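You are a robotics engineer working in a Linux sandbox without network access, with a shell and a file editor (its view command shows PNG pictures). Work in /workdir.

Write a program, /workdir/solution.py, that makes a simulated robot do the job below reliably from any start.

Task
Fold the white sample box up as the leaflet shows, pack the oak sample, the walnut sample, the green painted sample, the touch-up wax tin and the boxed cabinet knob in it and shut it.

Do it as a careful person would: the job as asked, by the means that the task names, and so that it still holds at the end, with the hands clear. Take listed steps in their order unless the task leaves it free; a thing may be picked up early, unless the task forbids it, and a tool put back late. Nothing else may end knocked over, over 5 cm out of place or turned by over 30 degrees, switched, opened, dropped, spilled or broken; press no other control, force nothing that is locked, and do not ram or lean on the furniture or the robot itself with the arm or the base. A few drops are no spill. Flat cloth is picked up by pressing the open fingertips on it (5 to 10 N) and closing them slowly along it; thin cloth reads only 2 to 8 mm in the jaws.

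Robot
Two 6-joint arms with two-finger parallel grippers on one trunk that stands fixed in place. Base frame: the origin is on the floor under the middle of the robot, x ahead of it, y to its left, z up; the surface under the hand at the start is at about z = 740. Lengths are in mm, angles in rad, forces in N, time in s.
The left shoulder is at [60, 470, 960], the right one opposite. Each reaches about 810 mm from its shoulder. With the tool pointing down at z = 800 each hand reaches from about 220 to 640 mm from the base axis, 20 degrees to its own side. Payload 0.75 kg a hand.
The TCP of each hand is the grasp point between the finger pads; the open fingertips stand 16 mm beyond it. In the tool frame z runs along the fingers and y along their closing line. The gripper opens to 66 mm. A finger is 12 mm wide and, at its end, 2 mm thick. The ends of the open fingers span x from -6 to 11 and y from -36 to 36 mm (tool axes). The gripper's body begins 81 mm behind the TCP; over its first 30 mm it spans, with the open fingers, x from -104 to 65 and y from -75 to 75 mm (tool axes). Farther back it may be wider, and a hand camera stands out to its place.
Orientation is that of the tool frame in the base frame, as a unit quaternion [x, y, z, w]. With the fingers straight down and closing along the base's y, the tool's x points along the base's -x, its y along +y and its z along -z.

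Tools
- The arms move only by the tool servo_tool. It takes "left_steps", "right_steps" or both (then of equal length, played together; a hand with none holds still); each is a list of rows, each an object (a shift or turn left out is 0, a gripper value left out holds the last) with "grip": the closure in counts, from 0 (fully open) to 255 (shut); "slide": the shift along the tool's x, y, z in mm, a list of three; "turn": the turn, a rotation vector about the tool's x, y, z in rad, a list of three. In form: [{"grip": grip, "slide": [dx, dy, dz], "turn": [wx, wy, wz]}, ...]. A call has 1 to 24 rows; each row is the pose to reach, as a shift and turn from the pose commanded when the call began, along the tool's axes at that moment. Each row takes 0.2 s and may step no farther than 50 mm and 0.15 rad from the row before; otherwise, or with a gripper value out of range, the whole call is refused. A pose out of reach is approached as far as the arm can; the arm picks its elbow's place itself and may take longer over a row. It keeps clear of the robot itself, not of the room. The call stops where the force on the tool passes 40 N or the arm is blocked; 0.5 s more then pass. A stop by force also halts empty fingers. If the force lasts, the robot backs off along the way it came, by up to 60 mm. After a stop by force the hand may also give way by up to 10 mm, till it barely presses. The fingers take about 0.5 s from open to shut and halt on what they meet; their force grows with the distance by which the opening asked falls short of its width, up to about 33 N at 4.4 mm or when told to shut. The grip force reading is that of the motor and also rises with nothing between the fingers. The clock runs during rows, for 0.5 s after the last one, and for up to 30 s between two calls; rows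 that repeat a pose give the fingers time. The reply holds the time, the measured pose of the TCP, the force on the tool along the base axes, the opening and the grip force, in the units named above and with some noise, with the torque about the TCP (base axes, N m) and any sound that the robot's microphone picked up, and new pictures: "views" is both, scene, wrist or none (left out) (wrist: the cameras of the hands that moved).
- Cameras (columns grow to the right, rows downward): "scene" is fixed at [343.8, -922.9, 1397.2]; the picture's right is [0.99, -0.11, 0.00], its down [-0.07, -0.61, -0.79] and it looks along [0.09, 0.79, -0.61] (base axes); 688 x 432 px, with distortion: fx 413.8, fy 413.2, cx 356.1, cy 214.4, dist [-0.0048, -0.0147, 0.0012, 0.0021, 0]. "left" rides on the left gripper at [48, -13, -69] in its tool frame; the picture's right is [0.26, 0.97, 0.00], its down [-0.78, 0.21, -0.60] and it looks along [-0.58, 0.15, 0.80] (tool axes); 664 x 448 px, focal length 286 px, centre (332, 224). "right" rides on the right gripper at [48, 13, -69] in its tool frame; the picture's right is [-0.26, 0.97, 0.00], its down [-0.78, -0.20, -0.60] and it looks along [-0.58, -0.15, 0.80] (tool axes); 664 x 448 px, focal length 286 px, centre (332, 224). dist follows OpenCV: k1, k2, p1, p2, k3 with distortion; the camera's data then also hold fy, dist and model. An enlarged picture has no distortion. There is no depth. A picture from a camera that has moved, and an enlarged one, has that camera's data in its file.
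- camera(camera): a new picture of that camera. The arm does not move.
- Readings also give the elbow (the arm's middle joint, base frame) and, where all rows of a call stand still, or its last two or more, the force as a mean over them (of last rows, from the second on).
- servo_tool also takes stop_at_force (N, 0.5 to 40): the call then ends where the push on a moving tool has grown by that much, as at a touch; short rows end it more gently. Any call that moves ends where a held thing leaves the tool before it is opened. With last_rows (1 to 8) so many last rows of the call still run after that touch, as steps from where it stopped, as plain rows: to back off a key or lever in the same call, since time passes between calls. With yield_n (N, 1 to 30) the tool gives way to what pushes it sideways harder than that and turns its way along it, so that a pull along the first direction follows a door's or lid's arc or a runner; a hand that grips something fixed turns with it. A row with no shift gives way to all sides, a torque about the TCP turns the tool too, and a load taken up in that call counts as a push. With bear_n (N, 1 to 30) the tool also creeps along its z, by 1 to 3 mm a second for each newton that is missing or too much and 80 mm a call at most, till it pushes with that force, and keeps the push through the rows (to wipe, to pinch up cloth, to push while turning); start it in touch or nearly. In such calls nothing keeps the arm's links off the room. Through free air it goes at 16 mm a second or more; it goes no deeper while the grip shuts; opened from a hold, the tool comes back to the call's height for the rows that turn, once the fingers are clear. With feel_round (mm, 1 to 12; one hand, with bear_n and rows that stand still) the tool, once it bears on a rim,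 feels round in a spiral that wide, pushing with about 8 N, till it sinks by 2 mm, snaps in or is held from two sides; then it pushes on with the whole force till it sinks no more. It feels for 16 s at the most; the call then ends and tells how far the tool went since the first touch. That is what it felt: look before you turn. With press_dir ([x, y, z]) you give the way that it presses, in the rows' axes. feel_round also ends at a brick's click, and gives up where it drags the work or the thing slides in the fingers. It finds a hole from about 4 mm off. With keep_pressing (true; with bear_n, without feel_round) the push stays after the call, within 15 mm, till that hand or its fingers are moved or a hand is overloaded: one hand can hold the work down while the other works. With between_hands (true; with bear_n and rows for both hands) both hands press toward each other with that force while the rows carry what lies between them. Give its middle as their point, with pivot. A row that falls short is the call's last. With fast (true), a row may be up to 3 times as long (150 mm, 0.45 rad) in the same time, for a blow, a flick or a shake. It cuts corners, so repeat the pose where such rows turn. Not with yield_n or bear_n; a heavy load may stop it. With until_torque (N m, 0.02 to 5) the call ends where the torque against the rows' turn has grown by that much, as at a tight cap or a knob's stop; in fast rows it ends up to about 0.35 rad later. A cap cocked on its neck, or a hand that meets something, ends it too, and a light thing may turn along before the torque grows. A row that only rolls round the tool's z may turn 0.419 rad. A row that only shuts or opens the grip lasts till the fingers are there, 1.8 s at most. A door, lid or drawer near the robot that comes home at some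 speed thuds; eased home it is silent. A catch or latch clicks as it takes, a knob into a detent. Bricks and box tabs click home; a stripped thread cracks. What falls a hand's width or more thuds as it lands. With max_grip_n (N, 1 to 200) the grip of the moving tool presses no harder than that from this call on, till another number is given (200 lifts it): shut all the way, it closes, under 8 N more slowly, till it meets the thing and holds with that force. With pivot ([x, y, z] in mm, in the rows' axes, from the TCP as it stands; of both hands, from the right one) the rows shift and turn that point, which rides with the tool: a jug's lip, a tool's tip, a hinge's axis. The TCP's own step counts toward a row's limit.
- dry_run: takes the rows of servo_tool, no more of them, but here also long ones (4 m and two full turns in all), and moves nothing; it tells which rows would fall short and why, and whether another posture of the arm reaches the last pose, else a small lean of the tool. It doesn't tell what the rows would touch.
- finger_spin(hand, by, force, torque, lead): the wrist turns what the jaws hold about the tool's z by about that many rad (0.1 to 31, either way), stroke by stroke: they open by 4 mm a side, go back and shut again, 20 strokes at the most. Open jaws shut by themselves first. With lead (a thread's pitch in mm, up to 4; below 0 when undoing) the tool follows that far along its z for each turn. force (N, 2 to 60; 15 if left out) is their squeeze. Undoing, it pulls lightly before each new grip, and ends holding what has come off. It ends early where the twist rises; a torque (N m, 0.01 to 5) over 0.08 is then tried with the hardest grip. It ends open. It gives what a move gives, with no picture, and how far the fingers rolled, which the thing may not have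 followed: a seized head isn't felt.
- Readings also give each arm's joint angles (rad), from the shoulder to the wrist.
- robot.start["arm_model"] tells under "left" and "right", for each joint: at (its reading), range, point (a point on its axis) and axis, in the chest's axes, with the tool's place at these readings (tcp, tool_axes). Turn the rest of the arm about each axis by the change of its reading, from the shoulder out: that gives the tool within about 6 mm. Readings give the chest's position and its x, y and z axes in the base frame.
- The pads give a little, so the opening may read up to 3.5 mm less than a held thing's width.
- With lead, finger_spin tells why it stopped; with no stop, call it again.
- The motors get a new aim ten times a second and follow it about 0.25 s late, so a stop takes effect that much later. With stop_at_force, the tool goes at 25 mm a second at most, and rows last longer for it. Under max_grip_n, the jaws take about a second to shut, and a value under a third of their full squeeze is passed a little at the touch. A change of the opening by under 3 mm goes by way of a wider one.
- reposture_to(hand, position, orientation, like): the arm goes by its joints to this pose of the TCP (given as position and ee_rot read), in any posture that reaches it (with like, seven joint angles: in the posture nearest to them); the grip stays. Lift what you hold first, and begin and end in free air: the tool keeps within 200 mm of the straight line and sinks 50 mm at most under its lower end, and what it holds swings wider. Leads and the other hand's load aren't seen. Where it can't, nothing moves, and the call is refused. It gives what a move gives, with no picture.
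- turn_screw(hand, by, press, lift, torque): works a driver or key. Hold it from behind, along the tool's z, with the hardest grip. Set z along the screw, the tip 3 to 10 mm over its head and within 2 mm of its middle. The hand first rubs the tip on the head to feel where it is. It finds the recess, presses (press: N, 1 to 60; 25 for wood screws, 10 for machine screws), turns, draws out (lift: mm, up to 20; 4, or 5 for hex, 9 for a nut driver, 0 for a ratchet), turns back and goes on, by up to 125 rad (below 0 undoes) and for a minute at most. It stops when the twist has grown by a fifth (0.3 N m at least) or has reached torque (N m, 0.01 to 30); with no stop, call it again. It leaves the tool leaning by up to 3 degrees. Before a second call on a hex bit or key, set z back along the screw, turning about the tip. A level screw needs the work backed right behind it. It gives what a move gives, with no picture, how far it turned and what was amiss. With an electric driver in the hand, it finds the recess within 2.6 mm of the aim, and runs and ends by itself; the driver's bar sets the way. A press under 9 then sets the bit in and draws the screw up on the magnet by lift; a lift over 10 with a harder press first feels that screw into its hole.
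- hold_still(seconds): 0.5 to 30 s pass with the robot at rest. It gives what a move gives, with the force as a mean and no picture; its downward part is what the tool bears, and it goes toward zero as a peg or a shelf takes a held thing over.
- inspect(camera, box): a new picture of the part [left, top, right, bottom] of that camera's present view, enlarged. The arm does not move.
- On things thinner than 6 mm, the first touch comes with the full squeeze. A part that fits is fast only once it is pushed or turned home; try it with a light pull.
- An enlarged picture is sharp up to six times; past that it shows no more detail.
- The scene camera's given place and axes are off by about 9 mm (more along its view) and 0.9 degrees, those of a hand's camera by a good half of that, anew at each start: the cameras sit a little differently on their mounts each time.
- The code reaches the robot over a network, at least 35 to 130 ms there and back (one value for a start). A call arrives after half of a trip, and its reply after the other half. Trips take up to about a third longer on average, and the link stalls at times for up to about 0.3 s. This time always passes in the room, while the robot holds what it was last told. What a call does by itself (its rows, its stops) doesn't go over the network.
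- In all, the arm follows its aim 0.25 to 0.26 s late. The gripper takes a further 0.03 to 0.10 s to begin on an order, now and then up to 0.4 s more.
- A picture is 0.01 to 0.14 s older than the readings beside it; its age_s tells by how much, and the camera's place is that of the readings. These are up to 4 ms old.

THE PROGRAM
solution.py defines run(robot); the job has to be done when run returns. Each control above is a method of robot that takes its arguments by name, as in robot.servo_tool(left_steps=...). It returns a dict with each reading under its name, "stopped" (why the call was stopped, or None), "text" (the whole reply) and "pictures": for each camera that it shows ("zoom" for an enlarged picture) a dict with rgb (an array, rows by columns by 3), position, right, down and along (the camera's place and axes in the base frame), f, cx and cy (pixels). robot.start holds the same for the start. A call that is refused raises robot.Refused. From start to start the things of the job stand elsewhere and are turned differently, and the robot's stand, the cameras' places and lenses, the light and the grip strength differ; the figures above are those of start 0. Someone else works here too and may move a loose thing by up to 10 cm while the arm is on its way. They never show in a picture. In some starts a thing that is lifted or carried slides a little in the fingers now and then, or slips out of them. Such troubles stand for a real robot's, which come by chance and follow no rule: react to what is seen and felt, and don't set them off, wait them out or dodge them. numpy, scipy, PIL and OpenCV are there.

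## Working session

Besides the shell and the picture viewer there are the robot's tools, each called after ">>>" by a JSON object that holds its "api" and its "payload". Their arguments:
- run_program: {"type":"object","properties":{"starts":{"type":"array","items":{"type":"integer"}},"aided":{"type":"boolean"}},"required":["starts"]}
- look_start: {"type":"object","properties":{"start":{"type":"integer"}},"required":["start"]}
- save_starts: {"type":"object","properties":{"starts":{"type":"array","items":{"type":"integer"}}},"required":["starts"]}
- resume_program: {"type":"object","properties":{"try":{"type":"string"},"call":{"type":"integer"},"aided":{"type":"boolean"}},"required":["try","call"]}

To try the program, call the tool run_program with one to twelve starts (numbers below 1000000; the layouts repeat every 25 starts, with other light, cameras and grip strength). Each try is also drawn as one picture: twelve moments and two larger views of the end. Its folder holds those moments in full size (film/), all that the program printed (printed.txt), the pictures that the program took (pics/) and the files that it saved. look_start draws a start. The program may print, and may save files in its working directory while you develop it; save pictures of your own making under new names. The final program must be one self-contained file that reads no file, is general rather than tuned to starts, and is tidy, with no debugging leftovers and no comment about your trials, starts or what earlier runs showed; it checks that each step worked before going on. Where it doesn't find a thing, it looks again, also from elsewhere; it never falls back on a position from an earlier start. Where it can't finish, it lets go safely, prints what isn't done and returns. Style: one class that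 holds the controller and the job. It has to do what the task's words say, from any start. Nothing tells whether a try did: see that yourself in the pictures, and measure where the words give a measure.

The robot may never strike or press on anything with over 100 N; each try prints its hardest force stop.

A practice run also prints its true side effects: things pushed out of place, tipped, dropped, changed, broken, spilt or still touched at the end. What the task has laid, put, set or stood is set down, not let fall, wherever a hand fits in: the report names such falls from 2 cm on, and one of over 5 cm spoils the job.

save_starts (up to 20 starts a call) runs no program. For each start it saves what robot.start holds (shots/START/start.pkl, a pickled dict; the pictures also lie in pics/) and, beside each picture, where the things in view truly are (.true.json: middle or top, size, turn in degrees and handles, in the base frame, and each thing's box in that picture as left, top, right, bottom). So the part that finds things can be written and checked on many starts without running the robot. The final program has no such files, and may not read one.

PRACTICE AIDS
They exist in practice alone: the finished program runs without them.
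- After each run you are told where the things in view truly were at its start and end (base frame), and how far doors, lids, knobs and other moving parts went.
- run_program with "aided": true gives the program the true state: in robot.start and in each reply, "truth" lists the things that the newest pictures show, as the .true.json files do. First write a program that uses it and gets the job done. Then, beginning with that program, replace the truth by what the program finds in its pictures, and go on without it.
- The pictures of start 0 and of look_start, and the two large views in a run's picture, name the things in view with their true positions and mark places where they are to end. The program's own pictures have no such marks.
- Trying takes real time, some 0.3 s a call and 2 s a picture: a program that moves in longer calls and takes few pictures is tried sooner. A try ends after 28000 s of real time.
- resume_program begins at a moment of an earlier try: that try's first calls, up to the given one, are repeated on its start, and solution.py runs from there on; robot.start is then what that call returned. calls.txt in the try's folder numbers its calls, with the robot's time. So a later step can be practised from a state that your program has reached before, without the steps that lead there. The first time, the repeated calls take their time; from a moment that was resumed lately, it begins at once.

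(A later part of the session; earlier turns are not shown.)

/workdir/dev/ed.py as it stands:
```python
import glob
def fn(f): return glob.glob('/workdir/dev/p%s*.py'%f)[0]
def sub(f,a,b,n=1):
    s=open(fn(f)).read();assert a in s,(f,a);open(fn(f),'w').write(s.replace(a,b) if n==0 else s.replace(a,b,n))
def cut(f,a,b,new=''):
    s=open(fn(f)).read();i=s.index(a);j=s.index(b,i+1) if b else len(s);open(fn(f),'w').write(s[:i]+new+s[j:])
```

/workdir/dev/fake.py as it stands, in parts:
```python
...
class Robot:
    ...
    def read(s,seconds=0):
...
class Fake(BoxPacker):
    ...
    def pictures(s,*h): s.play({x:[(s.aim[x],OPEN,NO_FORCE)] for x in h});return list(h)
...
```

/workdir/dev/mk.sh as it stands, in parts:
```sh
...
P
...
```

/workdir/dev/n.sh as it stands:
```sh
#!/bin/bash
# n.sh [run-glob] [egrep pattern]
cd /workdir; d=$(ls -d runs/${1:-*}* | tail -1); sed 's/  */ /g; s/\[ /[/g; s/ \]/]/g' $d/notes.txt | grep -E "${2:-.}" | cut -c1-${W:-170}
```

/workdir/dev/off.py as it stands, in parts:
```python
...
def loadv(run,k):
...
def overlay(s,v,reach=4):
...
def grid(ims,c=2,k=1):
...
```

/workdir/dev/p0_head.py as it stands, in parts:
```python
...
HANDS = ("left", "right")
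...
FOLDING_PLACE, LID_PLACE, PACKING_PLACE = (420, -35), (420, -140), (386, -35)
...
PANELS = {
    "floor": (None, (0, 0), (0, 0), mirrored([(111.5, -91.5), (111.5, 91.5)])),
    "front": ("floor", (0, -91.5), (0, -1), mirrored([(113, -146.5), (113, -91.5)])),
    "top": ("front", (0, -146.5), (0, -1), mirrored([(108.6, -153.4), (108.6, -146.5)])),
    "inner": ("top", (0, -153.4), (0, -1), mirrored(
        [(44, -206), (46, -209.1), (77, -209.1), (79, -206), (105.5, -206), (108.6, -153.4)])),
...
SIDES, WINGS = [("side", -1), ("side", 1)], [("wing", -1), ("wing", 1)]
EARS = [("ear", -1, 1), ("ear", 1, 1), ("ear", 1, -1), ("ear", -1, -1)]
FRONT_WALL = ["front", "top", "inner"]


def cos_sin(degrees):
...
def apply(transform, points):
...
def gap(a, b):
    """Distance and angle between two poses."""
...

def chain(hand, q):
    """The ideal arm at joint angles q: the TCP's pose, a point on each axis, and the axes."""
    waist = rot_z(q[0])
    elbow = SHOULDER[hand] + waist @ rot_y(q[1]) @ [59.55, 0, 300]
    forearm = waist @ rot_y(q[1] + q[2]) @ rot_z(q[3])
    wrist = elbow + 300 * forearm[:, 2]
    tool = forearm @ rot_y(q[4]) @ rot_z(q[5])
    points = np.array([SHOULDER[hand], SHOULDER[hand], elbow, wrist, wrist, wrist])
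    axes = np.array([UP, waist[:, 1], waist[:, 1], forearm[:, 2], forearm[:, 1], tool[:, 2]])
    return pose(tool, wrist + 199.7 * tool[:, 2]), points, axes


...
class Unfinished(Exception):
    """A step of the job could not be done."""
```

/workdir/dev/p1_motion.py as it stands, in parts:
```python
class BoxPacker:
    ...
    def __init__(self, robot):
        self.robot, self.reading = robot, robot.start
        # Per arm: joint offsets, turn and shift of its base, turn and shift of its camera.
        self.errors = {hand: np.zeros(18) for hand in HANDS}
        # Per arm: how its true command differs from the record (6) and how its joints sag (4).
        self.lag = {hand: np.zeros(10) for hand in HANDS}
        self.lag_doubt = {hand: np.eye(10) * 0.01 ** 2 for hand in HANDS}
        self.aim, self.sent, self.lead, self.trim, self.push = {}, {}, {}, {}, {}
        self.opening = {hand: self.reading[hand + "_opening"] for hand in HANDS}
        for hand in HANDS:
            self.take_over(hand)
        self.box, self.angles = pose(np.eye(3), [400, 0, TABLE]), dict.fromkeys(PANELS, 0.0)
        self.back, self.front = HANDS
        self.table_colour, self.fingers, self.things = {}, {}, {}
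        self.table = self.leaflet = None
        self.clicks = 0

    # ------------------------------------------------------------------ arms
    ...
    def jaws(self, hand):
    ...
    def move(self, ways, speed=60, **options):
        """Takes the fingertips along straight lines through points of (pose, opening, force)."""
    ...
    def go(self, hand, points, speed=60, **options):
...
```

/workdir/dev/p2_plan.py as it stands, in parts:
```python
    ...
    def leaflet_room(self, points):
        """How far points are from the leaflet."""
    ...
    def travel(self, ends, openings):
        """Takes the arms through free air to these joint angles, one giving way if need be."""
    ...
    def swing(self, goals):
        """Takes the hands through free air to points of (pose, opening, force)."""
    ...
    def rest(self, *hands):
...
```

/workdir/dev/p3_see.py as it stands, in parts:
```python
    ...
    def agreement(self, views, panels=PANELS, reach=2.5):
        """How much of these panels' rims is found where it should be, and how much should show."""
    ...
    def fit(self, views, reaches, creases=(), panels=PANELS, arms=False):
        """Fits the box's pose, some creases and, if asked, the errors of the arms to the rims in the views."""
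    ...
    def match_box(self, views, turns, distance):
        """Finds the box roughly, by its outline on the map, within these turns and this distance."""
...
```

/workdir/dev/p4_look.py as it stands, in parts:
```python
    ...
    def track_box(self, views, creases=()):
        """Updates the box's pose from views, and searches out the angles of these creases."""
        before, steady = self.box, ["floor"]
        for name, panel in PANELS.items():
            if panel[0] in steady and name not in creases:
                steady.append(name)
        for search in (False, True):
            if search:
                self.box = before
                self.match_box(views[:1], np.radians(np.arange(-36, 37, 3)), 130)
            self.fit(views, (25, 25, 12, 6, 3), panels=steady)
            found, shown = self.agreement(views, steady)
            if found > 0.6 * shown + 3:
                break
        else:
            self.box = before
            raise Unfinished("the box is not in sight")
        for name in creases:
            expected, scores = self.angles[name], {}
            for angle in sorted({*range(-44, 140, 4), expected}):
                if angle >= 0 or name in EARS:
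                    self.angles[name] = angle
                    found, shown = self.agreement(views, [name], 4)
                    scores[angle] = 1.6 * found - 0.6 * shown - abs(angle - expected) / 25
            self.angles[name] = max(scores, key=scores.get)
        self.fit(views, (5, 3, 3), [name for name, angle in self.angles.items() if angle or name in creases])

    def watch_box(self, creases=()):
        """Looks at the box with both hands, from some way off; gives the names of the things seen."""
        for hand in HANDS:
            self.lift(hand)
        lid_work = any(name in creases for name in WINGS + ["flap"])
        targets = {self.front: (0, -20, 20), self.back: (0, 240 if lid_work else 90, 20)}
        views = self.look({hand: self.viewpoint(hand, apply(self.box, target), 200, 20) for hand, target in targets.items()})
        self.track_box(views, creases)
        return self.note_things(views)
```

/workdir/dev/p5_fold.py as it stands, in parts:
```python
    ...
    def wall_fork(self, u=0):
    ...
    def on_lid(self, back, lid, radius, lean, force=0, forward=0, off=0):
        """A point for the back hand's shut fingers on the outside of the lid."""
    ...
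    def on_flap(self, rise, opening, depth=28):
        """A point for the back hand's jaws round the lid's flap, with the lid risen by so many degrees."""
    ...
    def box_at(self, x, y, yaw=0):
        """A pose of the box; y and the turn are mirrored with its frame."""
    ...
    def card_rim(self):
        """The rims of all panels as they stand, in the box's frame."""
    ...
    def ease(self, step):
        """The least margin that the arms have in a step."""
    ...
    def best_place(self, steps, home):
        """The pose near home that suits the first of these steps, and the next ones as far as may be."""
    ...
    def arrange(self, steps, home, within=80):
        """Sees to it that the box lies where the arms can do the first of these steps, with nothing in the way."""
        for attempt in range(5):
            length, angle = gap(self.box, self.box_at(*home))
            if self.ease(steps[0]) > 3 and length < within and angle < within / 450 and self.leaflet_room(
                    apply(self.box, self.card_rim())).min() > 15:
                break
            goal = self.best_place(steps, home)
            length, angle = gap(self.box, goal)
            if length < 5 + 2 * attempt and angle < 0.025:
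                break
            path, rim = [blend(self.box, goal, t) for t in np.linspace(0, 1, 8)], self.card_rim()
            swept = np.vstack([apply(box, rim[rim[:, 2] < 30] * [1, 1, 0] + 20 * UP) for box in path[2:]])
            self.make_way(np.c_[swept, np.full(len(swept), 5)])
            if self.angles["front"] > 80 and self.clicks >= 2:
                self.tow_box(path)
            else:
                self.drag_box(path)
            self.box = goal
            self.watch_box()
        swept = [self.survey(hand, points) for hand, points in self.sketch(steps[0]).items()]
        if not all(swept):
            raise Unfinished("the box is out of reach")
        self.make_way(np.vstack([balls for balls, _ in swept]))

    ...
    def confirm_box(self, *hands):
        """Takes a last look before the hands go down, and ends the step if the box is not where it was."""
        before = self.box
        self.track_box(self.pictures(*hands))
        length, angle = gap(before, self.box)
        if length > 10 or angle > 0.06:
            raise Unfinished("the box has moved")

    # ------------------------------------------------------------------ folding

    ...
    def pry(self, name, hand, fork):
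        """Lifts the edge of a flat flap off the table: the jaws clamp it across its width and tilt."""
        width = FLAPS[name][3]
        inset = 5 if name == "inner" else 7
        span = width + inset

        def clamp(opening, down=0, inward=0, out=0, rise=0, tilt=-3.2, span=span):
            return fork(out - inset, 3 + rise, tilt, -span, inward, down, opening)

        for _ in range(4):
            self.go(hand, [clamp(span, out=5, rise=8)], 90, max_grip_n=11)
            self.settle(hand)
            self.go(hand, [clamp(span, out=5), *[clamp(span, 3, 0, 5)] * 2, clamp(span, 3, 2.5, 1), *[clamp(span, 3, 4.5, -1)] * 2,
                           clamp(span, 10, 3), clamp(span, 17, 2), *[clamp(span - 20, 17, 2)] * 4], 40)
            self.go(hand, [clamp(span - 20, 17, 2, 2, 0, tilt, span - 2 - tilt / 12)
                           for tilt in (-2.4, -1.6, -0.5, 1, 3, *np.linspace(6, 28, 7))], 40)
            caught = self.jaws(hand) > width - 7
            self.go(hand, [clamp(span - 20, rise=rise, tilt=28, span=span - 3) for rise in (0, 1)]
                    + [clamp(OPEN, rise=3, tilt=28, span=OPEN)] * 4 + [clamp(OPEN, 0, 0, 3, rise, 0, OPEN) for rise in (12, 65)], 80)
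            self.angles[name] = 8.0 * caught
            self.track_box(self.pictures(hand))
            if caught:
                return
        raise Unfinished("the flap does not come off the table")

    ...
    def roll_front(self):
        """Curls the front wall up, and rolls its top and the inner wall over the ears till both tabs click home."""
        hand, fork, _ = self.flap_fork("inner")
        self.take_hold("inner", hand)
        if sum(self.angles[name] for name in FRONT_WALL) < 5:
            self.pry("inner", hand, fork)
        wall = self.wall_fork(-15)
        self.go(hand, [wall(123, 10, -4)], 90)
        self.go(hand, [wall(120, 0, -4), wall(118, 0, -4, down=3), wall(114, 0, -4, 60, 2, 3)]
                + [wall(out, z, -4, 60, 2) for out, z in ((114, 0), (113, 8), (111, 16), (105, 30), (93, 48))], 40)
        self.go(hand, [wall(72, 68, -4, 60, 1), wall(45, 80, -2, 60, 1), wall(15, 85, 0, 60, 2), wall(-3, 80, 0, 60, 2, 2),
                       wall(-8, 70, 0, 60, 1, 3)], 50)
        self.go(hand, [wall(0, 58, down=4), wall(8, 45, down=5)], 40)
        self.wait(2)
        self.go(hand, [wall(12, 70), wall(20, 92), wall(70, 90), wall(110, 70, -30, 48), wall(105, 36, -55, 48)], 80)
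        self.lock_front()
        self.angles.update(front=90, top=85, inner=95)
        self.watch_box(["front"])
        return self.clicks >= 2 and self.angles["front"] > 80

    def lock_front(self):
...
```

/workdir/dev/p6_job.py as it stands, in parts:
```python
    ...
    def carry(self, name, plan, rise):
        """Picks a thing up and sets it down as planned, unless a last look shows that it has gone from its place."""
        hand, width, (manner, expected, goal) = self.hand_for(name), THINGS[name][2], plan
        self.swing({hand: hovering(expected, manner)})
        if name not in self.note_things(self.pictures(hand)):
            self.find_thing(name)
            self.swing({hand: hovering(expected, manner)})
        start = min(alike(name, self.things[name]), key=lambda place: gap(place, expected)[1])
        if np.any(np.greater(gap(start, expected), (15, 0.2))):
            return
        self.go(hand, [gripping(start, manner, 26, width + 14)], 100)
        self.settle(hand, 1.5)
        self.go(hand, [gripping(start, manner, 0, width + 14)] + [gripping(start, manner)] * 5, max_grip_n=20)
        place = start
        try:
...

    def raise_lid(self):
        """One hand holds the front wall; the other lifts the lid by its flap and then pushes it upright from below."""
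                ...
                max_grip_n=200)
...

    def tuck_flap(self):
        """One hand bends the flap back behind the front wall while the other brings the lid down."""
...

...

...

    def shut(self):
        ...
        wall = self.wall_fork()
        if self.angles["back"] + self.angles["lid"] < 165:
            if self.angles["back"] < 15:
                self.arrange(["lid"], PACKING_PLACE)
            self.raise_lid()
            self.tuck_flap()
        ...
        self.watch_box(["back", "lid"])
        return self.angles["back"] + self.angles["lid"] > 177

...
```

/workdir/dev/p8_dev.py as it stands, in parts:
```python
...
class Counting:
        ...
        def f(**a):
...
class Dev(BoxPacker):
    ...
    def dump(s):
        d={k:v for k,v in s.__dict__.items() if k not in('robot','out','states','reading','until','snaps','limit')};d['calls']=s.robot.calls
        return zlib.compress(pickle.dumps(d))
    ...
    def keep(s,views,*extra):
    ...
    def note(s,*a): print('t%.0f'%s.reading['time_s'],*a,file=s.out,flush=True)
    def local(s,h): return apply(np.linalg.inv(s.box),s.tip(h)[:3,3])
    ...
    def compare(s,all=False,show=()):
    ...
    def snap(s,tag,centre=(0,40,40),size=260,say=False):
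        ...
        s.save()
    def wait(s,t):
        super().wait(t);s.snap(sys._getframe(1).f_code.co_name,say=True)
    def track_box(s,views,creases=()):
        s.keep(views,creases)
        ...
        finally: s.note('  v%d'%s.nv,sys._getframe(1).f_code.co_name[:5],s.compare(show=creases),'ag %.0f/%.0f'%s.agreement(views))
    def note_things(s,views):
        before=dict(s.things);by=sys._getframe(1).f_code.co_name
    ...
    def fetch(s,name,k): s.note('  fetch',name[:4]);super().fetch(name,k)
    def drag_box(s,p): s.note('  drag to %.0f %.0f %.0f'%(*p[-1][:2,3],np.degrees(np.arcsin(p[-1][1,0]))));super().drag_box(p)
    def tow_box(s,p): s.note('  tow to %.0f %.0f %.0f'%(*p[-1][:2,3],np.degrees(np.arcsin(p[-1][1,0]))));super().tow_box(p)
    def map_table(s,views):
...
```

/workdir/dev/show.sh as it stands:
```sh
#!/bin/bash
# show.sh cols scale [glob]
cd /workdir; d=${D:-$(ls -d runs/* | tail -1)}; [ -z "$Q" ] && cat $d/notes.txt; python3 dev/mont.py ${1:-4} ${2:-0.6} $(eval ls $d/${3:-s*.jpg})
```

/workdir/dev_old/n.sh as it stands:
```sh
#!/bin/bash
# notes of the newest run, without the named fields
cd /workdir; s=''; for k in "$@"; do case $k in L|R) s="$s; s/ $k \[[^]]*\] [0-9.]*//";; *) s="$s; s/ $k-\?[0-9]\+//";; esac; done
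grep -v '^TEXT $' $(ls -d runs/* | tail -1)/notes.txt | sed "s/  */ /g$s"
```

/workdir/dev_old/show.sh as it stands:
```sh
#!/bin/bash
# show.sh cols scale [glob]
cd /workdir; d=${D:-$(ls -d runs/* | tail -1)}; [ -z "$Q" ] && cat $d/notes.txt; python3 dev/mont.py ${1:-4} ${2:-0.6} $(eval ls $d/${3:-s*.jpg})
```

>>> {"api": "resume_program", "payload": {"try": "068_start13", "call": 130, "aided": true}}

```text
start 13: the program ran to its end; ended at 461 s after 106 calls; force stops 0; side effects: none; picture: runs/070_start13/film.png
truly, at the start (base frame, mm): white sample box middle [402.0, -26.0, 741.0], turned 0.0 degrees; oak sample middle [318.0, -321.0, 749.0], turned 34.0 degrees; white sample box inside top [402.0, -24.0, 743.0], turned 0.0 degrees; walnut sample middle [674.0, -273.0, 749.0], turned -25.0 degrees; green painted sample middle [477.0, -297.0, 749.0], turned 20.0 degrees; touch-up wax tin middle [464.0, 543.0, 750.0], turned -27.0 degrees; boxed cabinet knob middle [399.0, 433.0, 752.0], turned 70.0 degrees; white sample box left front ear middle [263.0, -143.0, 741.0], turned to -0.0 degrees (shut 90.0, open 0.0); white sample box front wall middle [402.0, -145.0, 741.0], turned to -0.0 degrees (shut 90.0, open 0.0); white sample box wall top middle [402.0, -176.0, 741.0], turned to -0.0 degrees (shut 90.0, open 0.0); white sample box lid middle [402.0, 208.0, 741.0], turned to 0.0 degrees (shut 90.0, open 0.0); white sample box inner wall middle [402.0, -206.0, 741.0], turned to -0.0 degrees (shut 90.0, open 0.0); white sample box left lid wing middle [274.0, 211.0, 741.0], turned to 0.0 degrees (shut 90.0, open 0.0); white sample box left side middle [263.0, -26.0, 741.0], turned to 0.0 degrees (shut 90.0, open 0.0);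 white sample box back wall middle [402.0, 94.0, 741.0], turned to -0.0 degrees (shut 90.0, open 0.0); white sample box lid flap middle [402.0, 317.0, 741.0], turned to 0.0 degrees (shut 90.0, open 0.0)
truly, at the end (base frame, mm): white sample box middle [420.0, -33.0, 741.0], turned -1.0 degrees; oak sample middle [334.0, -414.0, 749.0], turned 45.0 degrees; white sample box inside top [420.0, -32.0, 743.0], turned -1.0 degrees; walnut sample middle [674.0, -273.0, 749.0], turned -25.0 degrees; green painted sample middle [476.0, -405.0, 749.0], turned 0.0 degrees; touch-up wax tin middle [464.0, 543.0, 750.0], turned -27.0 degrees; boxed cabinet knob middle [399.0, 433.0, 752.0], turned 70.0 degrees; white sample box wall top middle [419.0, -122.0, 797.0], turned to 80.3 degrees (shut 90.0, open 0.0); white sample box inner wall middle [419.0, -118.0, 771.0], turned to 98.9 degrees (shut 90.0, open 0.0); white sample box front wall middle [419.0, -125.0, 769.0], turned to 89.6 degrees (shut 90.0, open 0.0); white sample box left side middle [309.0, -32.0, 769.0], turned to 90.5 degrees (shut 90.0, open 0.0); white sample box right side middle [532.0, -35.0, 769.0], turned to 88.8 degrees (shut 90.0, open 0.0); white sample box left back ear middle [339.0, 53.0, 769.0], turned to 95.8 degrees (shut 90.0, open 0.0); white sample box right back ear middle [504.0, 55.0, 770.0], turned to 86.7 degrees (shut 90.0, open 0.0); white sample box back wall middle [422.0, 86.0, 742.0], turned to 0.1 degrees (shut 90.0, open 0.0); white sample box lid flap middle [425.0, 309.0, 742.0], turned to 0.2 degrees (shut 90.0, open 0.0)
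truly, parts that move: white sample box left front ear turns from 90 (shut) to 0 (open) degrees: -0 at the start, -36.6 to 166.5 on the way, 89.6 at the end; white sample box front wall turns from 90 (shut) to 0 (open) degrees: -0 at the start, -0.2 to 90.5 on the way, 89.6 at the end; white sample box wall top turns from 90 (shut) to 0 (open) degrees: -0 at the start, -0.2 to 103.2 on the way, 80.3 at the end; white sample box lid turns from 90 (shut) to 0 (open) degrees: 0 at the start, -0.2 to 0 on the way, -0.1 at the end; white sample box inner wall turns from 90 (shut) to 0 (open) degrees: -0 at the start, -0 to 109.9 on the way, 98.9 at the end; white sample box left lid wing turns from 90 (shut) to 0 (open) degrees: 0 at the start, 0 to 0.2 on the way, 0.2 at the end; white sample box left side turns from 90 (shut) to 0 (open) degrees: 0 at the start, 0 to 90.5 on the way, 90.5 at the end; white sample box back wall turns from 90 (shut) to 0 (open) degrees: -0 at the start, -0 to 1 on the way, 0.1 at the end
```

```bash
cd /workdir; dev/n.sh | grep -v confi; cat $(ls -d runs/*|tail -1)/printed.txt
```

```text
t245 > folding the near back ear #7
t245 drag to 414 -35 0
t261 v21 watch box 404 -44 -2.5 err 0.8 -0.7 0.4 ag 200/210
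t276 #8 fold_ear box 405 -43 -2.2 err 1.7 0.2 0.6 LS90/82 LBE-37/168
t284 v23 watch box 404 -45 -2.5 err 0.8 -0.5 0.3 LS81/82 LBE96/96 ag 200/211
t284 > folding the far back ear #9
t301 #10 fold_ear box 405 -42 -2.5 err 1.2 1.2 0.3 RS84/74 RBE-12/152
t309 v25 watch box 404 -45 -2.4 err 0.8 -0.9 0.4 RS74/? RBE86/87 ag 187/200
t309 > folding the far front ear #11
t325 #12 fold_ear box 404 -44 -2.4 err 0.5 -0.1 0.3 RFE-12/160
t336 v27 watch box 404 -45 -2.5 err 0.7 -0.8 0.4 RS85/? RFE86/86 ag 175/190
t336 > folding the near front ear #13
t352 #14 fold_ear box 404 -45 -2.6 err 0.5 -0.5 0.2 LFE-37/166
t362 v29 watch box 405 -45 -2.6 err 0.7 -0.8 0.1 LS83/88 LFE92/92 ag 155/172
t362 > folding the front wall #15
t362 drag to 420 -35 0
t378 v31 watch box 417 -35 -0.9 err 0.6 -0.3 0.3 ag 158/176
t404 v33 pry box 418 -35 -1.1 err 0.7 -0.5 0.2 ag 34/34
t416 #16 roll_front box 418 -35 -1.1 err 0.3 -0.5 0.2 LS85/89 RS85/92 FW0/24 WT0/103 IW8/24
t434 heard : click, click
t442 v34 watch box 420 -34 -0.7 err 0.1 -0.7 0.0 LS86/90 RFE85/90 FW84/90 WT85/80 ag 103/131
t442 > folding the near wing #17
t442 tow to 450 -110 0
t448 !! folding the near wing the box is not in sight
t448 #18 trouble box 420 -34 -0.7 err -0.1 -0.7 0.1 LS86/90 RFE85/90 FW84/90 WT85/80
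t454 v36 watch box 421 -35 -0.6 err 0.7 -1.4 0.2 LS85/90 RFE85/90 FW84/90 WT85/80 LW0/0 ag 105/129
t454 > folding the near wing #19
t454 tow to 450 -110 0
t460 !! folding the near wing the box is not in sight
t460 #20 trouble box 421 -35 -0.6 err 0.6 -1.3 0.2 LS85/90 RFE85/90 LBE91/96 FW84/90 WT85/80
```

```bash
cd /workdir; cat > /tmp/t.py <<'E'
exec(open('/workdir/dev/off.py').read())
s,V,X=loadv(70,34);s2,V2,X=loadv(70,35)
s.box=s2.box;s.angles.update({'front':89.6,'top':80.3,'inner':98.9,('side',-1):90.5,('side',1):88.8,('ear',1,-1):90,('ear',-1,-1):90})
print(s.agreement(V),s.agreement(V2))
grid([overlay(s,v) for v in V+V2]+[V[0].rgb],2,1.25)
E
python3 /tmp/t.py
```

```text
(np.float64(118.9189470190486), np.float64(160.02927106862938)) (np.float64(18.62017878524182), np.float64(24.26564614192808))
```

View /tmp/m.png

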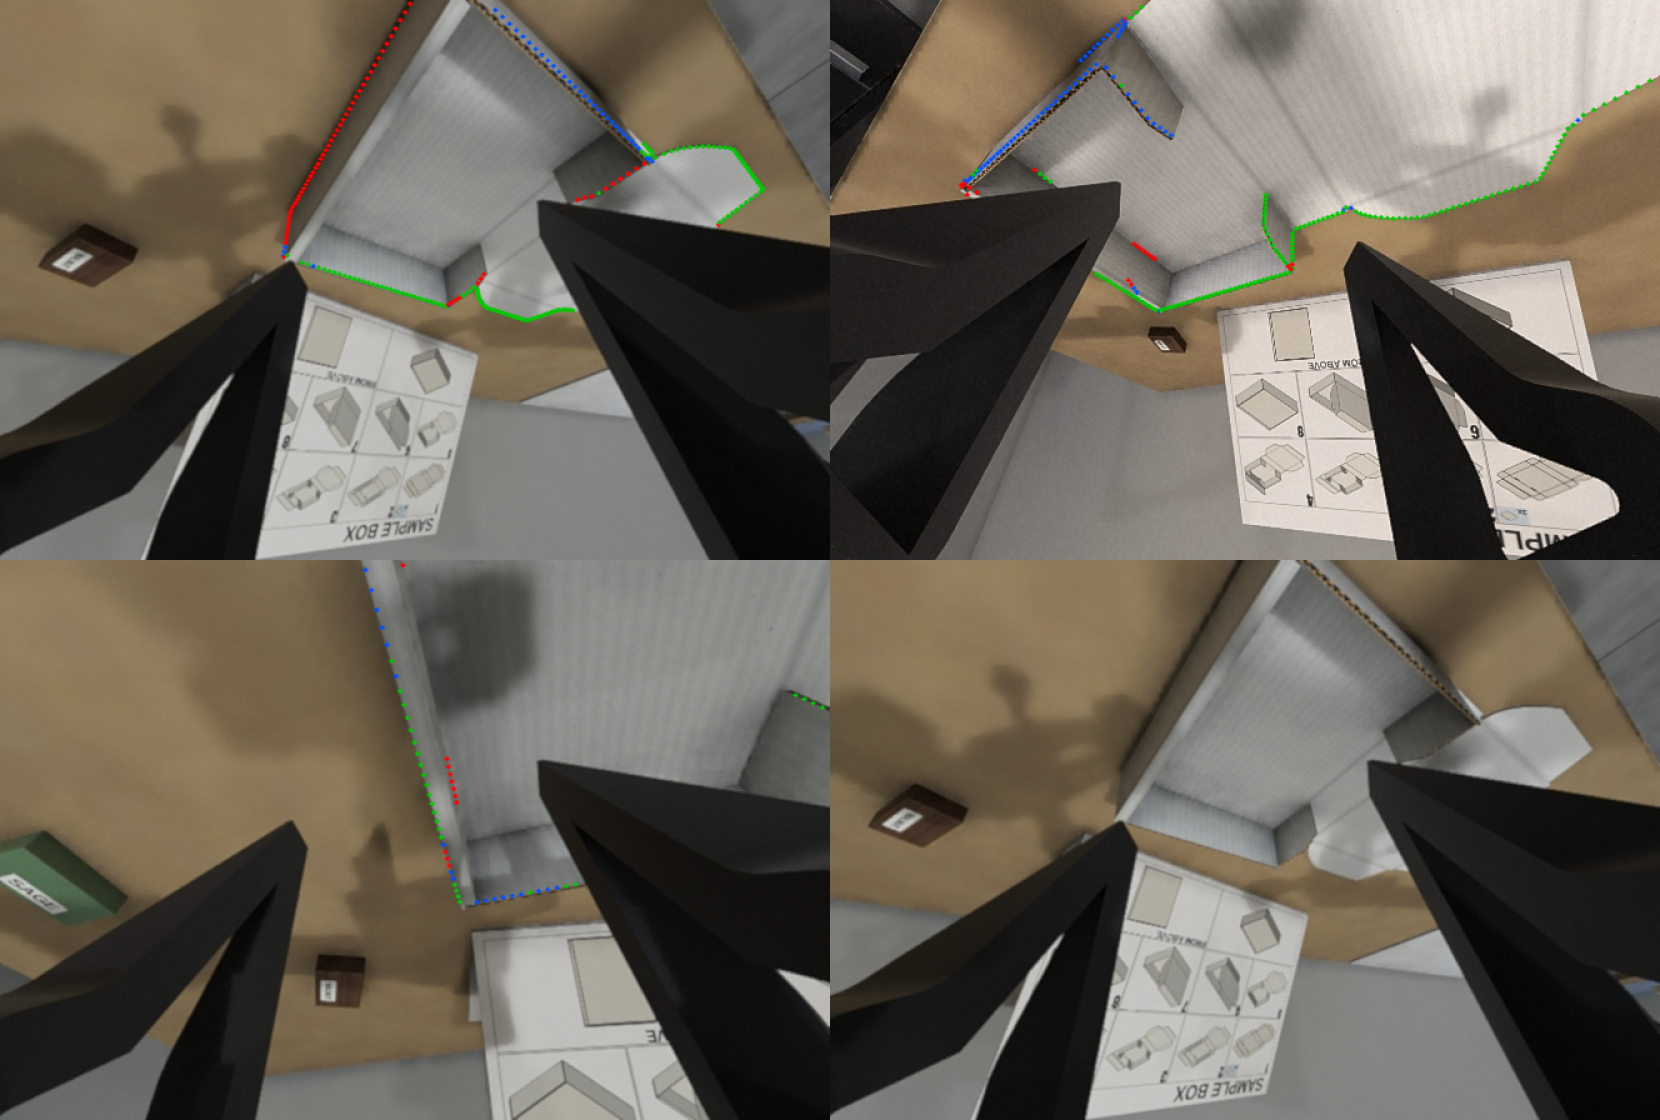

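```bash
cd /workdir/dev; python3 - <<'E'
exec(open('/workdir/dev/ed.py').read())
cut(4,'    def track_box','        for name in creases:\n            expected','''    def follow_box(self, views, panels=PANELS):
        """Fits the box's pose to the rims of these panels, and keeps the result if most of them are found."""
        before = self.box
        self.fit(views, (25, 25, 12, 6, 3), panels=panels)
        found, shown = self.agreement(views, panels)
        if found < 0.6 * shown + 3:
            self.box = before
        return self.box is not before

    def track_box(self, views, creases=()):
        """Finds the box near its last place, and searches out the angles of these creases."""
        before, steady = self.box, ["floor"]
        for name, panel in PANELS.items():
            if panel[0] in steady and name not in creases:
                steady.append(name)
        if not self.follow_box(views, steady):
            self.match_box(views[:1], np.radians(np.arange(-36, 37, 3)), 130)
            if not self.follow_box(views, steady):
                self.box = before
                raise Unfinished("the box is not in sight")
''')
sub(4,'''        self.fit(views, (5, 3, 3), [name for name, angle in self.angles.items() if angle or name in creases])
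''','''        loose = [name for name, angle in self.angles.items() if angle and not (self.locked and name in LOCKED)]
        self.fit(views, (5, 3, 3), [name for name in PANELS if name in loose or name in creases])
''')
sub(4,'target), 200, 20)','target), 235, 15)')
sub(0,'''FRONT_WALL = ["front", "top", "inner"]
''','''FRONT_WALL = ["front", "top", "inner"]
LOCKED = {**dict.fromkeys(SIDES + EARS[2:] + ["front"], 90), "top": 83, "inner": 97}
''')
sub(0,'        self.clicks = 0\n','        self.clicks, self.locked = 0, False\n')
sub(5,'if self.angles["front"] > 80 and self.clicks >= 2:','if self.locked:')
cut(5,'        before = self.box\n        self.track_box(self.pictures(*hands))','    # ------------------------------------------------------------------ folding','''        before, views = self.box, self.pictures(*hands)
        ends, openings = dict(self.aim), dict(self.opening)
        if not (self.follow_box(views) and close(before, self.box, 10, 0.06)):
            self.box = before
            self.watch_box()
            if not close(before, self.box, 10, 0.06):
                raise Unfinished("the box has moved")
            self.travel(ends, openings)

''')
sub(5,'self.track_box(self.pictures(hand))','self.follow_box(self.pictures(hand))')
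sub(0,'def chain(hand','''def close(a, b, distance, angle):
    return np.all(np.less(gap(a, b), (distance, angle)))


def chain(hand''')
sub(6,'if np.any(np.greater(gap(start, expected), (15, 0.2))):','if not close(start, expected, 15, 0.2):')
cut(5,'            length, angle = gap(self.box, self.box_at(*home))','            path, rim =','''            if (self.ease(steps[0]) > 3 and close(self.box, self.box_at(*home), within, within / 450)
                    and self.leaflet_room(apply(self.box, self.card_rim())).min() > 15):
                break
            goal = self.best_place(steps, home)
            if close(self.box, goal, 5 + 2 * attempt, 0.025):
                break
''')
sub(5,'''        self.angles.update(front=90, top=85, inner=95)
        self.watch_box(["front"])
        return self.clicks >= 2 and self.angles["front"] > 80
''','''        self.angles.update(LOCKED)
        self.locked = self.clicks >= 2
        self.watch_box([] if self.locked else FRONT_WALL)
        return self.locked
''')
sub(8,'''    def note_things(s,views):''','''    def follow_box(s,views,*a):
        by=sys._getframe(1).f_code.co_name
        if by!='track_box': s.keep(views,())
        r=super().follow_box(views,*a)
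        if by!='track_box' or not r: s.note('  v%d'%s.nv,by[:5] if r else 'LOST',s.compare(),'ag %.0f/%.0f'%s.agreement(views))
        return r
    def note_things(s,views):''')
E
./mk.sh 70 17 <<'E'
def run(robot):
    s=Dev(robot);s.locked=True;s.angles.update(LOCKED);s.limit=2;s.run()
E
```

```text
Traceback (most recent call last):
  File "<stdin>", line 32, in <module>
  File "<string>", line 4, in sub
AssertionError: (0, '        self.clicks = 0\n')
resume runs/070_start13 call 223
```

```bash
cd /workdir/dev; python3 - <<'E'
exec(open('/workdir/dev/ed.py').read())
sub(1,'        self.clicks = 0\n','        self.clicks, self.locked = 0, False\n')
sub(5,'if self.angles["front"] > 80 and self.clicks >= 2:','if self.locked:')
cut(5,'        before = self.box\n        self.track_box(self.pictures(*hands))','    # ------------------------------------------------------------------ folding','''        before, views = self.box, self.pictures(*hands)
        ends, openings = dict(self.aim), dict(self.opening)
        if not (self.follow_box(views) and close(before, self.box, 10, 0.06)):
            self.box = before
            self.watch_box()
            if not close(before, self.box, 10, 0.06):
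                raise Unfinished("the box has moved")
            self.travel(ends, openings)

''')
sub(5,'self.track_box(self.pictures(hand))','self.follow_box(self.pictures(hand))')
sub(0,'def chain(hand','''def close(a, b, distance, angle):
    return np.all(np.less(gap(a, b), (distance, angle)))


def chain(hand''')
sub(6,'if np.any(np.greater(gap(start, expected), (15, 0.2))):','if not close(start, expected, 15, 0.2):')
cut(5,'            length, angle = gap(self.box, self.box_at(*home))','            path, rim =','''            if (self.ease(steps[0]) > 3 and close(self.box, self.box_at(*home), within, within / 450)
                    and self.leaflet_room(apply(self.box, self.card_rim())).min() > 15):
                break
            goal = self.best_place(steps, home)
            if close(self.box, goal, 5 + 2 * attempt, 0.025):
                break
''')
sub(5,'''        self.angles.update(front=90, top=85, inner=95)
        self.watch_box(["front"])
        return self.clicks >= 2 and self.angles["front"] > 80
''','''        self.angles.update(LOCKED)
        self.locked = self.clicks >= 2
        self.watch_box([] if self.locked else FRONT_WALL)
        return self.locked
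''')
sub(8,'''    def note_things(s,views):''','''    def follow_box(s,views,*a):
        by=sys._getframe(1).f_code.co_name
        if by!='track_box': s.keep(views,())
        r=super().follow_box(views,*a)
        if by!='track_box' or not r: s.note('  v%d'%s.nv,by[:5] if r else 'LOST',s.compare(),'ag %.0f/%.0f'%s.agreement(views))
        return r
    def note_things(s,views):''')
E
./mk.sh 70 17 <<'E'
def run(robot):
    s=Dev(robot);s.locked=True;s.angles.update(LOCKED);s.limit=2;s.run()
E
head -2 ../runs/070*/calls.txt; grep -E "^22[2-4] " ../runs/070*/calls.txt
```

```text
1 0.1 s inspect
2 2.3 s servo_tool
222 441.5 s servo_tool
223 442.3 s inspect
224 444.9 s servo_toolresume runs/070_start13 call 223
```

>>> {"api": "resume_program", "payload": {"try": "070_start13", "call": 223, "aided": true}}

```text
start 13: the program ran to its end; ended at 857 s after 207 calls; force stops 0; side effects: sample box front is still touched; sample box inner is still touched; picture: runs/071_start13/film.png
truly, at the start (base frame, mm): white sample box middle [402.0, -26.0, 741.0], turned 0.0 degrees; oak sample middle [318.0, -321.0, 749.0], turned 34.0 degrees; white sample box inside top [402.0, -24.0, 743.0], turned 0.0 degrees; walnut sample middle [674.0, -273.0, 749.0], turned -25.0 degrees; green painted sample middle [477.0, -297.0, 749.0], turned 20.0 degrees; touch-up wax tin middle [464.0, 543.0, 750.0], turned -27.0 degrees; boxed cabinet knob middle [399.0, 433.0, 752.0], turned 70.0 degrees; white sample box left front ear middle [263.0, -143.0, 741.0], turned to -0.0 degrees (shut 90.0, open 0.0); white sample box front wall middle [402.0, -145.0, 741.0], turned to -0.0 degrees (shut 90.0, open 0.0); white sample box wall top middle [402.0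, -176.0, 741.0], turned to -0.0 degrees (shut 90.0, open 0.0); white sample box lid middle [402.0, 208.0, 741.0], turned to 0.0 degrees (shut 90.0, open 0.0); white sample box inner wall middle [402.0, -206.0, 741.0], turned to -0.0 degrees (shut 90.0, open 0.0); white sample box left lid wing middle [274.0, 211.0, 741.0], turned to 0.0 degrees (shut 90.0, open 0.0); white sample box left side middle [263.0, -26.0, 741.0], turned to 0.0 degrees (shut 90.0, open 0.0); white sample box back wall middle [402.0, 94.0, 741.0], turned to -0.0 degrees (shut 90.0, open 0.0); white sample box lid flap middle [402.0, 317.0, 741.0], turned to 0.0 degrees (shut 90.0, open 0.0)
truly, at the end (base frame, mm): white sample box middle [377.0, -70.0, 741.0], turned 6.0 degrees; oak sample middle [439.0, -93.0, 752.0], turned 96.0 degrees; white sample box inside top [376.0, -68.0, 743.0], turned 6.0 degrees; walnut sample middle [324.0, -107.0, 752.0], turned -83.0 degrees; green painted sample middle [384.0, -98.0, 752.0], turned 96.0 degrees; touch-up wax tin middle [324.0, -30.0, 753.0], turned -21.0 degrees; boxed cabinet knob middle [399.0, -25.0, 755.0], turned 5.0 degrees; white sample box wall top middle [386.0, -158.0, 797.0], turned to 84.3 degrees (shut 90.0, open 0.0); white sample box inner wall middle [385.0, -155.0, 770.0], turned to 96.2 degrees (shut 90.0, open 0.0); white sample box front wall middle [386.0, -161.0, 769.0], turned to 89.6 degrees (shut 90.0, open 0.0); white sample box left front ear middle [304.0, -166.0, 769.0], turned to 89.6 degrees (shut 90.0, open 0.0); white sample box lid flap middle [348.0, 207.0, 891.0], turned to 55.0 degrees (shut 90.0, open 0.0); white sample box right side middle [488.0, -58.0, 769.0], turned to 89.0 degrees (shut 90.0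, open 0.0); white sample box left side middle [265.0, -81.0, 769.0], turned to 89.0 degrees (shut 90.0, open 0.0); white sample box lid middle [355.0, 140.0, 815.0], turned to 15.6 degrees (shut 90.0, open 0.0); white sample box right back ear middle [450.0, 28.0, 770.0], turned to 86.8 degrees (shut 90.0, open 0.0)
truly, parts that move: white sample box left front ear turns from 90 (shut) to 0 (open) degrees: -0 at the start, -36.6 to 166.5 on the way, 89.6 at the end; white sample box front wall turns from 90 (shut) to 0 (open) degrees: -0 at the start, -0.2 to 90.5 on the way, 89.6 at the end; white sample box wall top turns from 90 (shut) to 0 (open) degrees: -0 at the start, -0.2 to 103.2 on the way, 84.3 at the end; white sample box lid turns from 90 (shut) to 0 (open) degrees: 0 at the start, -0.2 to 39.1 on the way, 15.6 at the end; white sample box inner wall turns from 90 (shut) to 0 (open) degrees: -0 at the start, -0 to 109.9 on the way, 96.2 at the end; white sample box left lid wing turns from 90 (shut) to 0 (open) degrees: 0 at the start, 0 to 165.1 on the way, 96.3 at the end; white sample box left side turns from 90 (shut) to 0 (open) degrees: 0 at the start, 0 to 90.5 on the way, 89 at the end; white sample box back wall turns from 90 (shut) to 0 (open) degrees: -0 at the start, -0.1 to 1 on the way, -0 at the end
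```

```bash
cd /workdir; dev/n.sh | grep -v confi; cat $(ls -d runs/*|tail -1)/printed.txt
```

```text
t442 > folding the near wing #18
t442 tow to 450 -110 0
t460 v36 watch box 448 -108 0.4 err 1.8 -1.2 0.5 ag 133/151
t486 v38 pry box 448 -110 -0.3 err 2.2 -1.7 0.1 ag 45/54
t496 #19 fold_flap box 448 -110 -0.3 err 3.5 -1.0 1.5 LW8/165
t503 v39 watch box 447 -110 -1.5 err 2.5 -1.0 0.5 LW96/97 ag 126/146
t503 > folding the far wing #20
t503 tow to 390 -140 -0
t519 v41 watch box 393 -140 0.1 err 1.9 -1.0 0.5 ag 122/138
t547 v43 pry box 396 -137 2.2 err 1.4 -1.3 0.4 ag 37/42
t558 #21 fold_flap box 396 -137 2.2 err -4.0 -5.9 -2.4 RW8/172
t567 v44 watch box 403 -133 5.1 err 2.4 -1.5 0.4 RW101/? ag 122/137
t567 > folding the lid's flap #22
t594 v46 pry box 402 -133 4.7 err 1.6 -1.5 0.4 ag 37/37
t605 #23 fold_flap box 402 -133 4.7 err 2.6 -1.0 0.5 FLAP8/108
t612 v47 watch box 401 -134 4.5 err 2.0 -1.4 0.5 FLAP59/61 ag 123/139
t612 > packing the things #24
t612 tow to 392 -35 -0
t628 v49 watch box 393 -39 0.5 err 1.8 -1.1 0.5 ag 94/119
t628 >> setting the boxed cabinet knob aside #24
t630 carry boxe (0, 0) [398.4 435.2] [444. 448.]
t636 v50 carry boxe 397 433 err [-2.3 0.5 0.4]
t655 v51 find_ boxe 444 450 err [-0.2 1.3 -0.4]
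t655 >> packing the oak sample #24
t657 carry oak (0, 0) [336.8 -413.7] [450.9 -64.6]
t663 v52 carry oak 337 -416 err [3.1 -1.7 0.6]
t686 v53 find_ oak 450 -63 err [1.8 0.2 -0.8]
t686 >> packing the boxed cabinet knob #24
t689 carry boxe (20, 0) [443.8 450.3] [418.3 7.1]
t694 v54 carry boxe 442 451 err [-2. 1.6 -0.2]
t714 v55 find_ boxe 419 6 err [2.3 -1.5 0.2]
t714 >> packing the touch-up wax tin #24
t714 carry touc (0, 0) [460.6 548.7] [340.3 6.4]
t718 v56 carry touc 462 545 err [-1.9 2.2 0.]
t738 v57 find_ touc 344 7 err [3.2 -2.4 0.]
t738 >> packing the green painted sample #24
t742 carry gree (0, 0) [481.9 -406.6] [390.9 -65.1]
t744 v58 carry gree 480 -404 err [3.6 0.8 0.3]
t761 v59 find_ gree 394 -61 err [3.5 2.3 -0.]
t761 >> packing the walnut sample #24
t761 fetch waln
t764 v60 find_ waln 676 -271 err [1.7 2.2 2.9]
t776 v61 find_ waln 555 -308 err [2.5 1.3 2.6]
t776 >> packing the walnut sample #24
t776 carry waln (0, 0) [555.5 -307.7] [334.9 -65.6]
t781 v62 carry waln 555 -310 err [2.1 -0.6 -0.7]
t799 v63 find_ waln 334 -65 err [1.2 0.6 0.8]
t802 v64 watch box 392 -39 0.4 err 2.0 -1.5 0.4 LBE97/80 ag 86/120
t805 v65 find_ oak 452 -62 err [3. 1.1 -3.1]
t805 > shutting the lid #25
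t823 #26 raise_lid box 392 -39 0.4 err 1.7 0.1 0.6 tilt3 LID0/38 FLAP60/46
t840 STOP a move ended early: stopped in row 10 (right hand): the held thing left the tool; the commanded pose is now the measured one [(array([-1.2, 75.1, 201.3]), [-0.6
t840 !! shutting the lid a move ended early: stopped in row 10 (right hand): the held thing left the tool; the commanded pose is now the measured one
t840 #27 trouble box 392 -39 0.4 err 4.2 25.8 -0.4 LID0/33 FLAP60/55
t848 v66 LOST box 392 -39 0.4 err 15.3 31.6 -5.6 LID0/16 FLAP60/55 ag 2/142
t848 v66 watch box 379 -70 6.2 err 1.9 0.7 0.2 BW23/? LID5/16 RW93/101 FLAP60/55 ag 73/145
t848 v66 watch oak 440 -93 err [1.5 1.1 2.1]; gree 389 -96 err [5.1 3.4 -1.]; touc 325 -28 err [1.3 4.2 0.]; boxe 403 -31 err [3.6 -5.2 2.4]
t848 > shutting the lid #28
t857 !! shutting the lid the left hand cannot reach [341. 278. 761.]
t857 #29 trouble box 379 -70 6.2 err 1.7 -0.7 0.3 LID5/16 FLAP60/55
```

```bash
cd /workdir; Q=1 dev/show.sh 3 0.9 's02[5-7]*.jpg'
```

```text
(no output)
```

View /tmp/m.png

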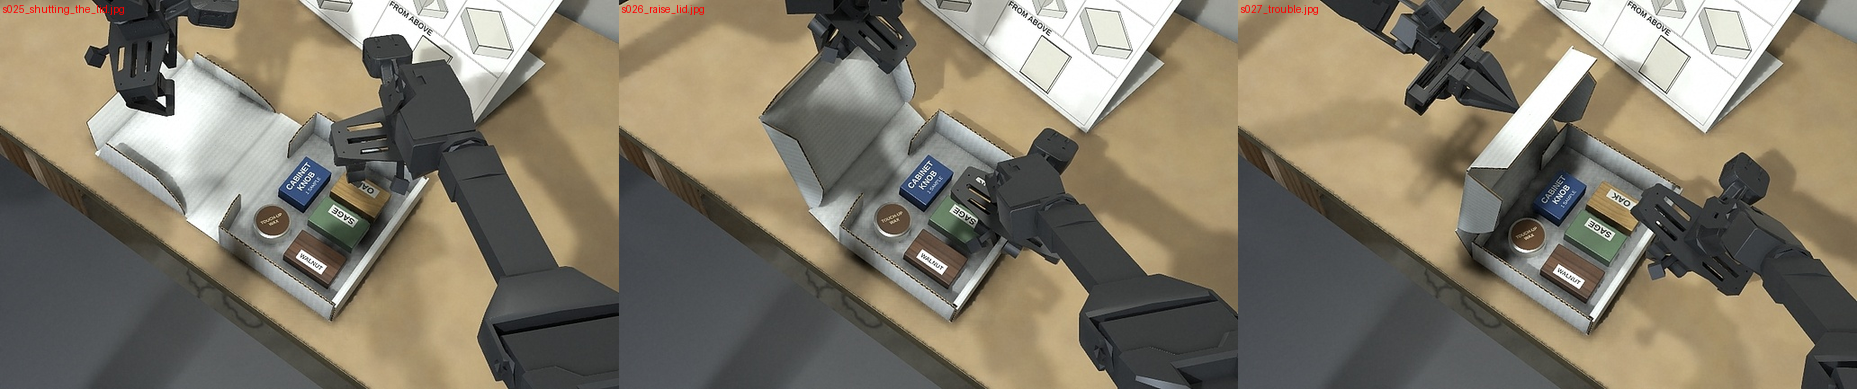

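```bash
cd /workdir/dev; python3 - <<'E'
exec(open('/workdir/dev/ed.py').read())
cut(6,'    def raise_lid','    def tuck_flap','''    def lift_lid(self):
        """Lifts the flat lid by its flap, so far that it stays a little off the table."""
        self.swing({self.back: self.on_flap(0, 36, 95)})
        self.go(self.back, [self.on_flap(0, 36)] + [self.on_flap(0, 0)] * 5, max_grip_n=12)
        self.go(self.back, [self.on_flap(rise, 0) for rise in np.linspace(0, 60, 6)], 100)
        self.wait(3)
        held = self.jaws(self.back) > 1
        self.go(self.back, [self.on_flap(42, 0), self.on_flap(25, 0), *[self.on_flap(25, 36)] * 2, self.on_flap(25, 36, 73)], 100)
        if not held:
            raise Unfinished("the lid's flap is not in the jaws")
        self.angles.update(back=25, lid=0)

    def raise_lid(self):
        """One hand holds the front wall while the other pushes the lid up from below and over the box."""
        front, back, wall = self.front, self.back, self.wall_fork()
        self.grip_wall(200, 10)
        if self.lid_slope() < 20:
            self.lift_lid()
        now = self.angles["back"], self.angles["lid"]
        if self.lid_slope() < 38:
            self.swing({back: self.on_lid(*now, 260, 30)})
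            way, now = [self.on_lid(5, 0, 205, 50), self.on_lid(5, 0, 150, 50), self.on_lid(12, 0, 135, 65)], (22, 0)
        else:
            self.swing({back: self.on_lid(*now, 200, 60, off=60)})
            way = [self.on_lid(*now, 140, 78, off=25)]
        self.go(back, way + [self.on_lid(*angles, 140, 78, 1) for angles in np.linspace(now, (88, 10), 6)], 100)
        self.go(front, [wall(2, 30, 0, 10, opening=0), *[wall(12, 30, 0, 30)] * 2, wall(12, 75, 0, 30)], 100)
        self.go(front, [wall(50, 70, -30, 10), wall(20, 35, -50, 0), wall(6, 30, -50, 0)], 100)
        self.go(back, [self.on_lid(90, angle, 155, 84 - angle / 2, 1.5) for angle in (15, 30, 45, 60, 68)], 80)
        self.wait(3)

''')
sub(6,'''    def lift_lid''','''    def lid_slope(self):
        return self.angles["back"] + self.angles["lid"]

    def lift_lid''')
sub(6,'''        if self.angles["back"] + self.angles["lid"] < 165:
            if self.angles["back"] < 15:
                self.arrange(["lid"], PACKING_PLACE)
''','''        if self.lid_slope() < 160:
            self.arrange(["lid"], PACKING_PLACE)
''')
sub(6,'self.angles["back"] + self.angles["lid"] > 177','self.lid_slope() > 177')
cut(5,'    def tow_box','    def drag_box','''    def grip_wall(self, force, down=0):
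        """The front hand grips the locked front wall."""
        wall = self.wall_fork()
        self.rest(self.back)
        self.swing({self.front: wall(50, 130)})
        self.confirm_box(self.front)
        self.go(self.front, [wall(12, 85, 0, 30), wall(12, 30, 0, 30), *[wall(2, 30, 0, 10, opening=0)] * 4,
                             wall(2, 30, 0, 10, 0, down, 0)], max_grip_n=force)

    def tow_box(self, goal):
        """Slides the box over the table by its front wall."""
        wall = self.wall_fork()
        self.grip_wall(15)
        self.box = goal
        self.go(self.front, [wall(2, 30, 0, 10, opening=0)] * 2 + [wall(12, 30, 0, 30)] * 2, 80)

''')
sub(5,'self.tow_box(path)','self.tow_box(goal)')
sub(8,'''%(*p[-1][:2,3],np.degrees(np.arcsin(p[-1][1,0]))));super().tow_box''','''%(*p[:2,3],np.degrees(np.arcsin(p[1,0]))));super().tow_box''')
sub(8,'''    def wait(s,t):''','''    def move(s,ways,*a,**k):
        super().move(ways,*a,**k);f=sys._getframe(1);by=(f.f_back if f.f_code.co_name=='go' else f).f_code.co_name
        if by in s.trace: s.snap(by,(0,0,60),200,say=True);s.note('     ',*[(s.local(h),s.jaws(h)) for h in HANDS])
    trace=()
    def wait(s,t):''')
sub(8,"'snaps','limit')","'snaps','limit','trace')")
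E
./mk.sh 71 25 <<'E'
def run(robot):
    s=Dev(robot);s.limit=1;s.trace=['tuck_flap'];s.run()
E
```

```text
resume runs/071_start13 call 408
```

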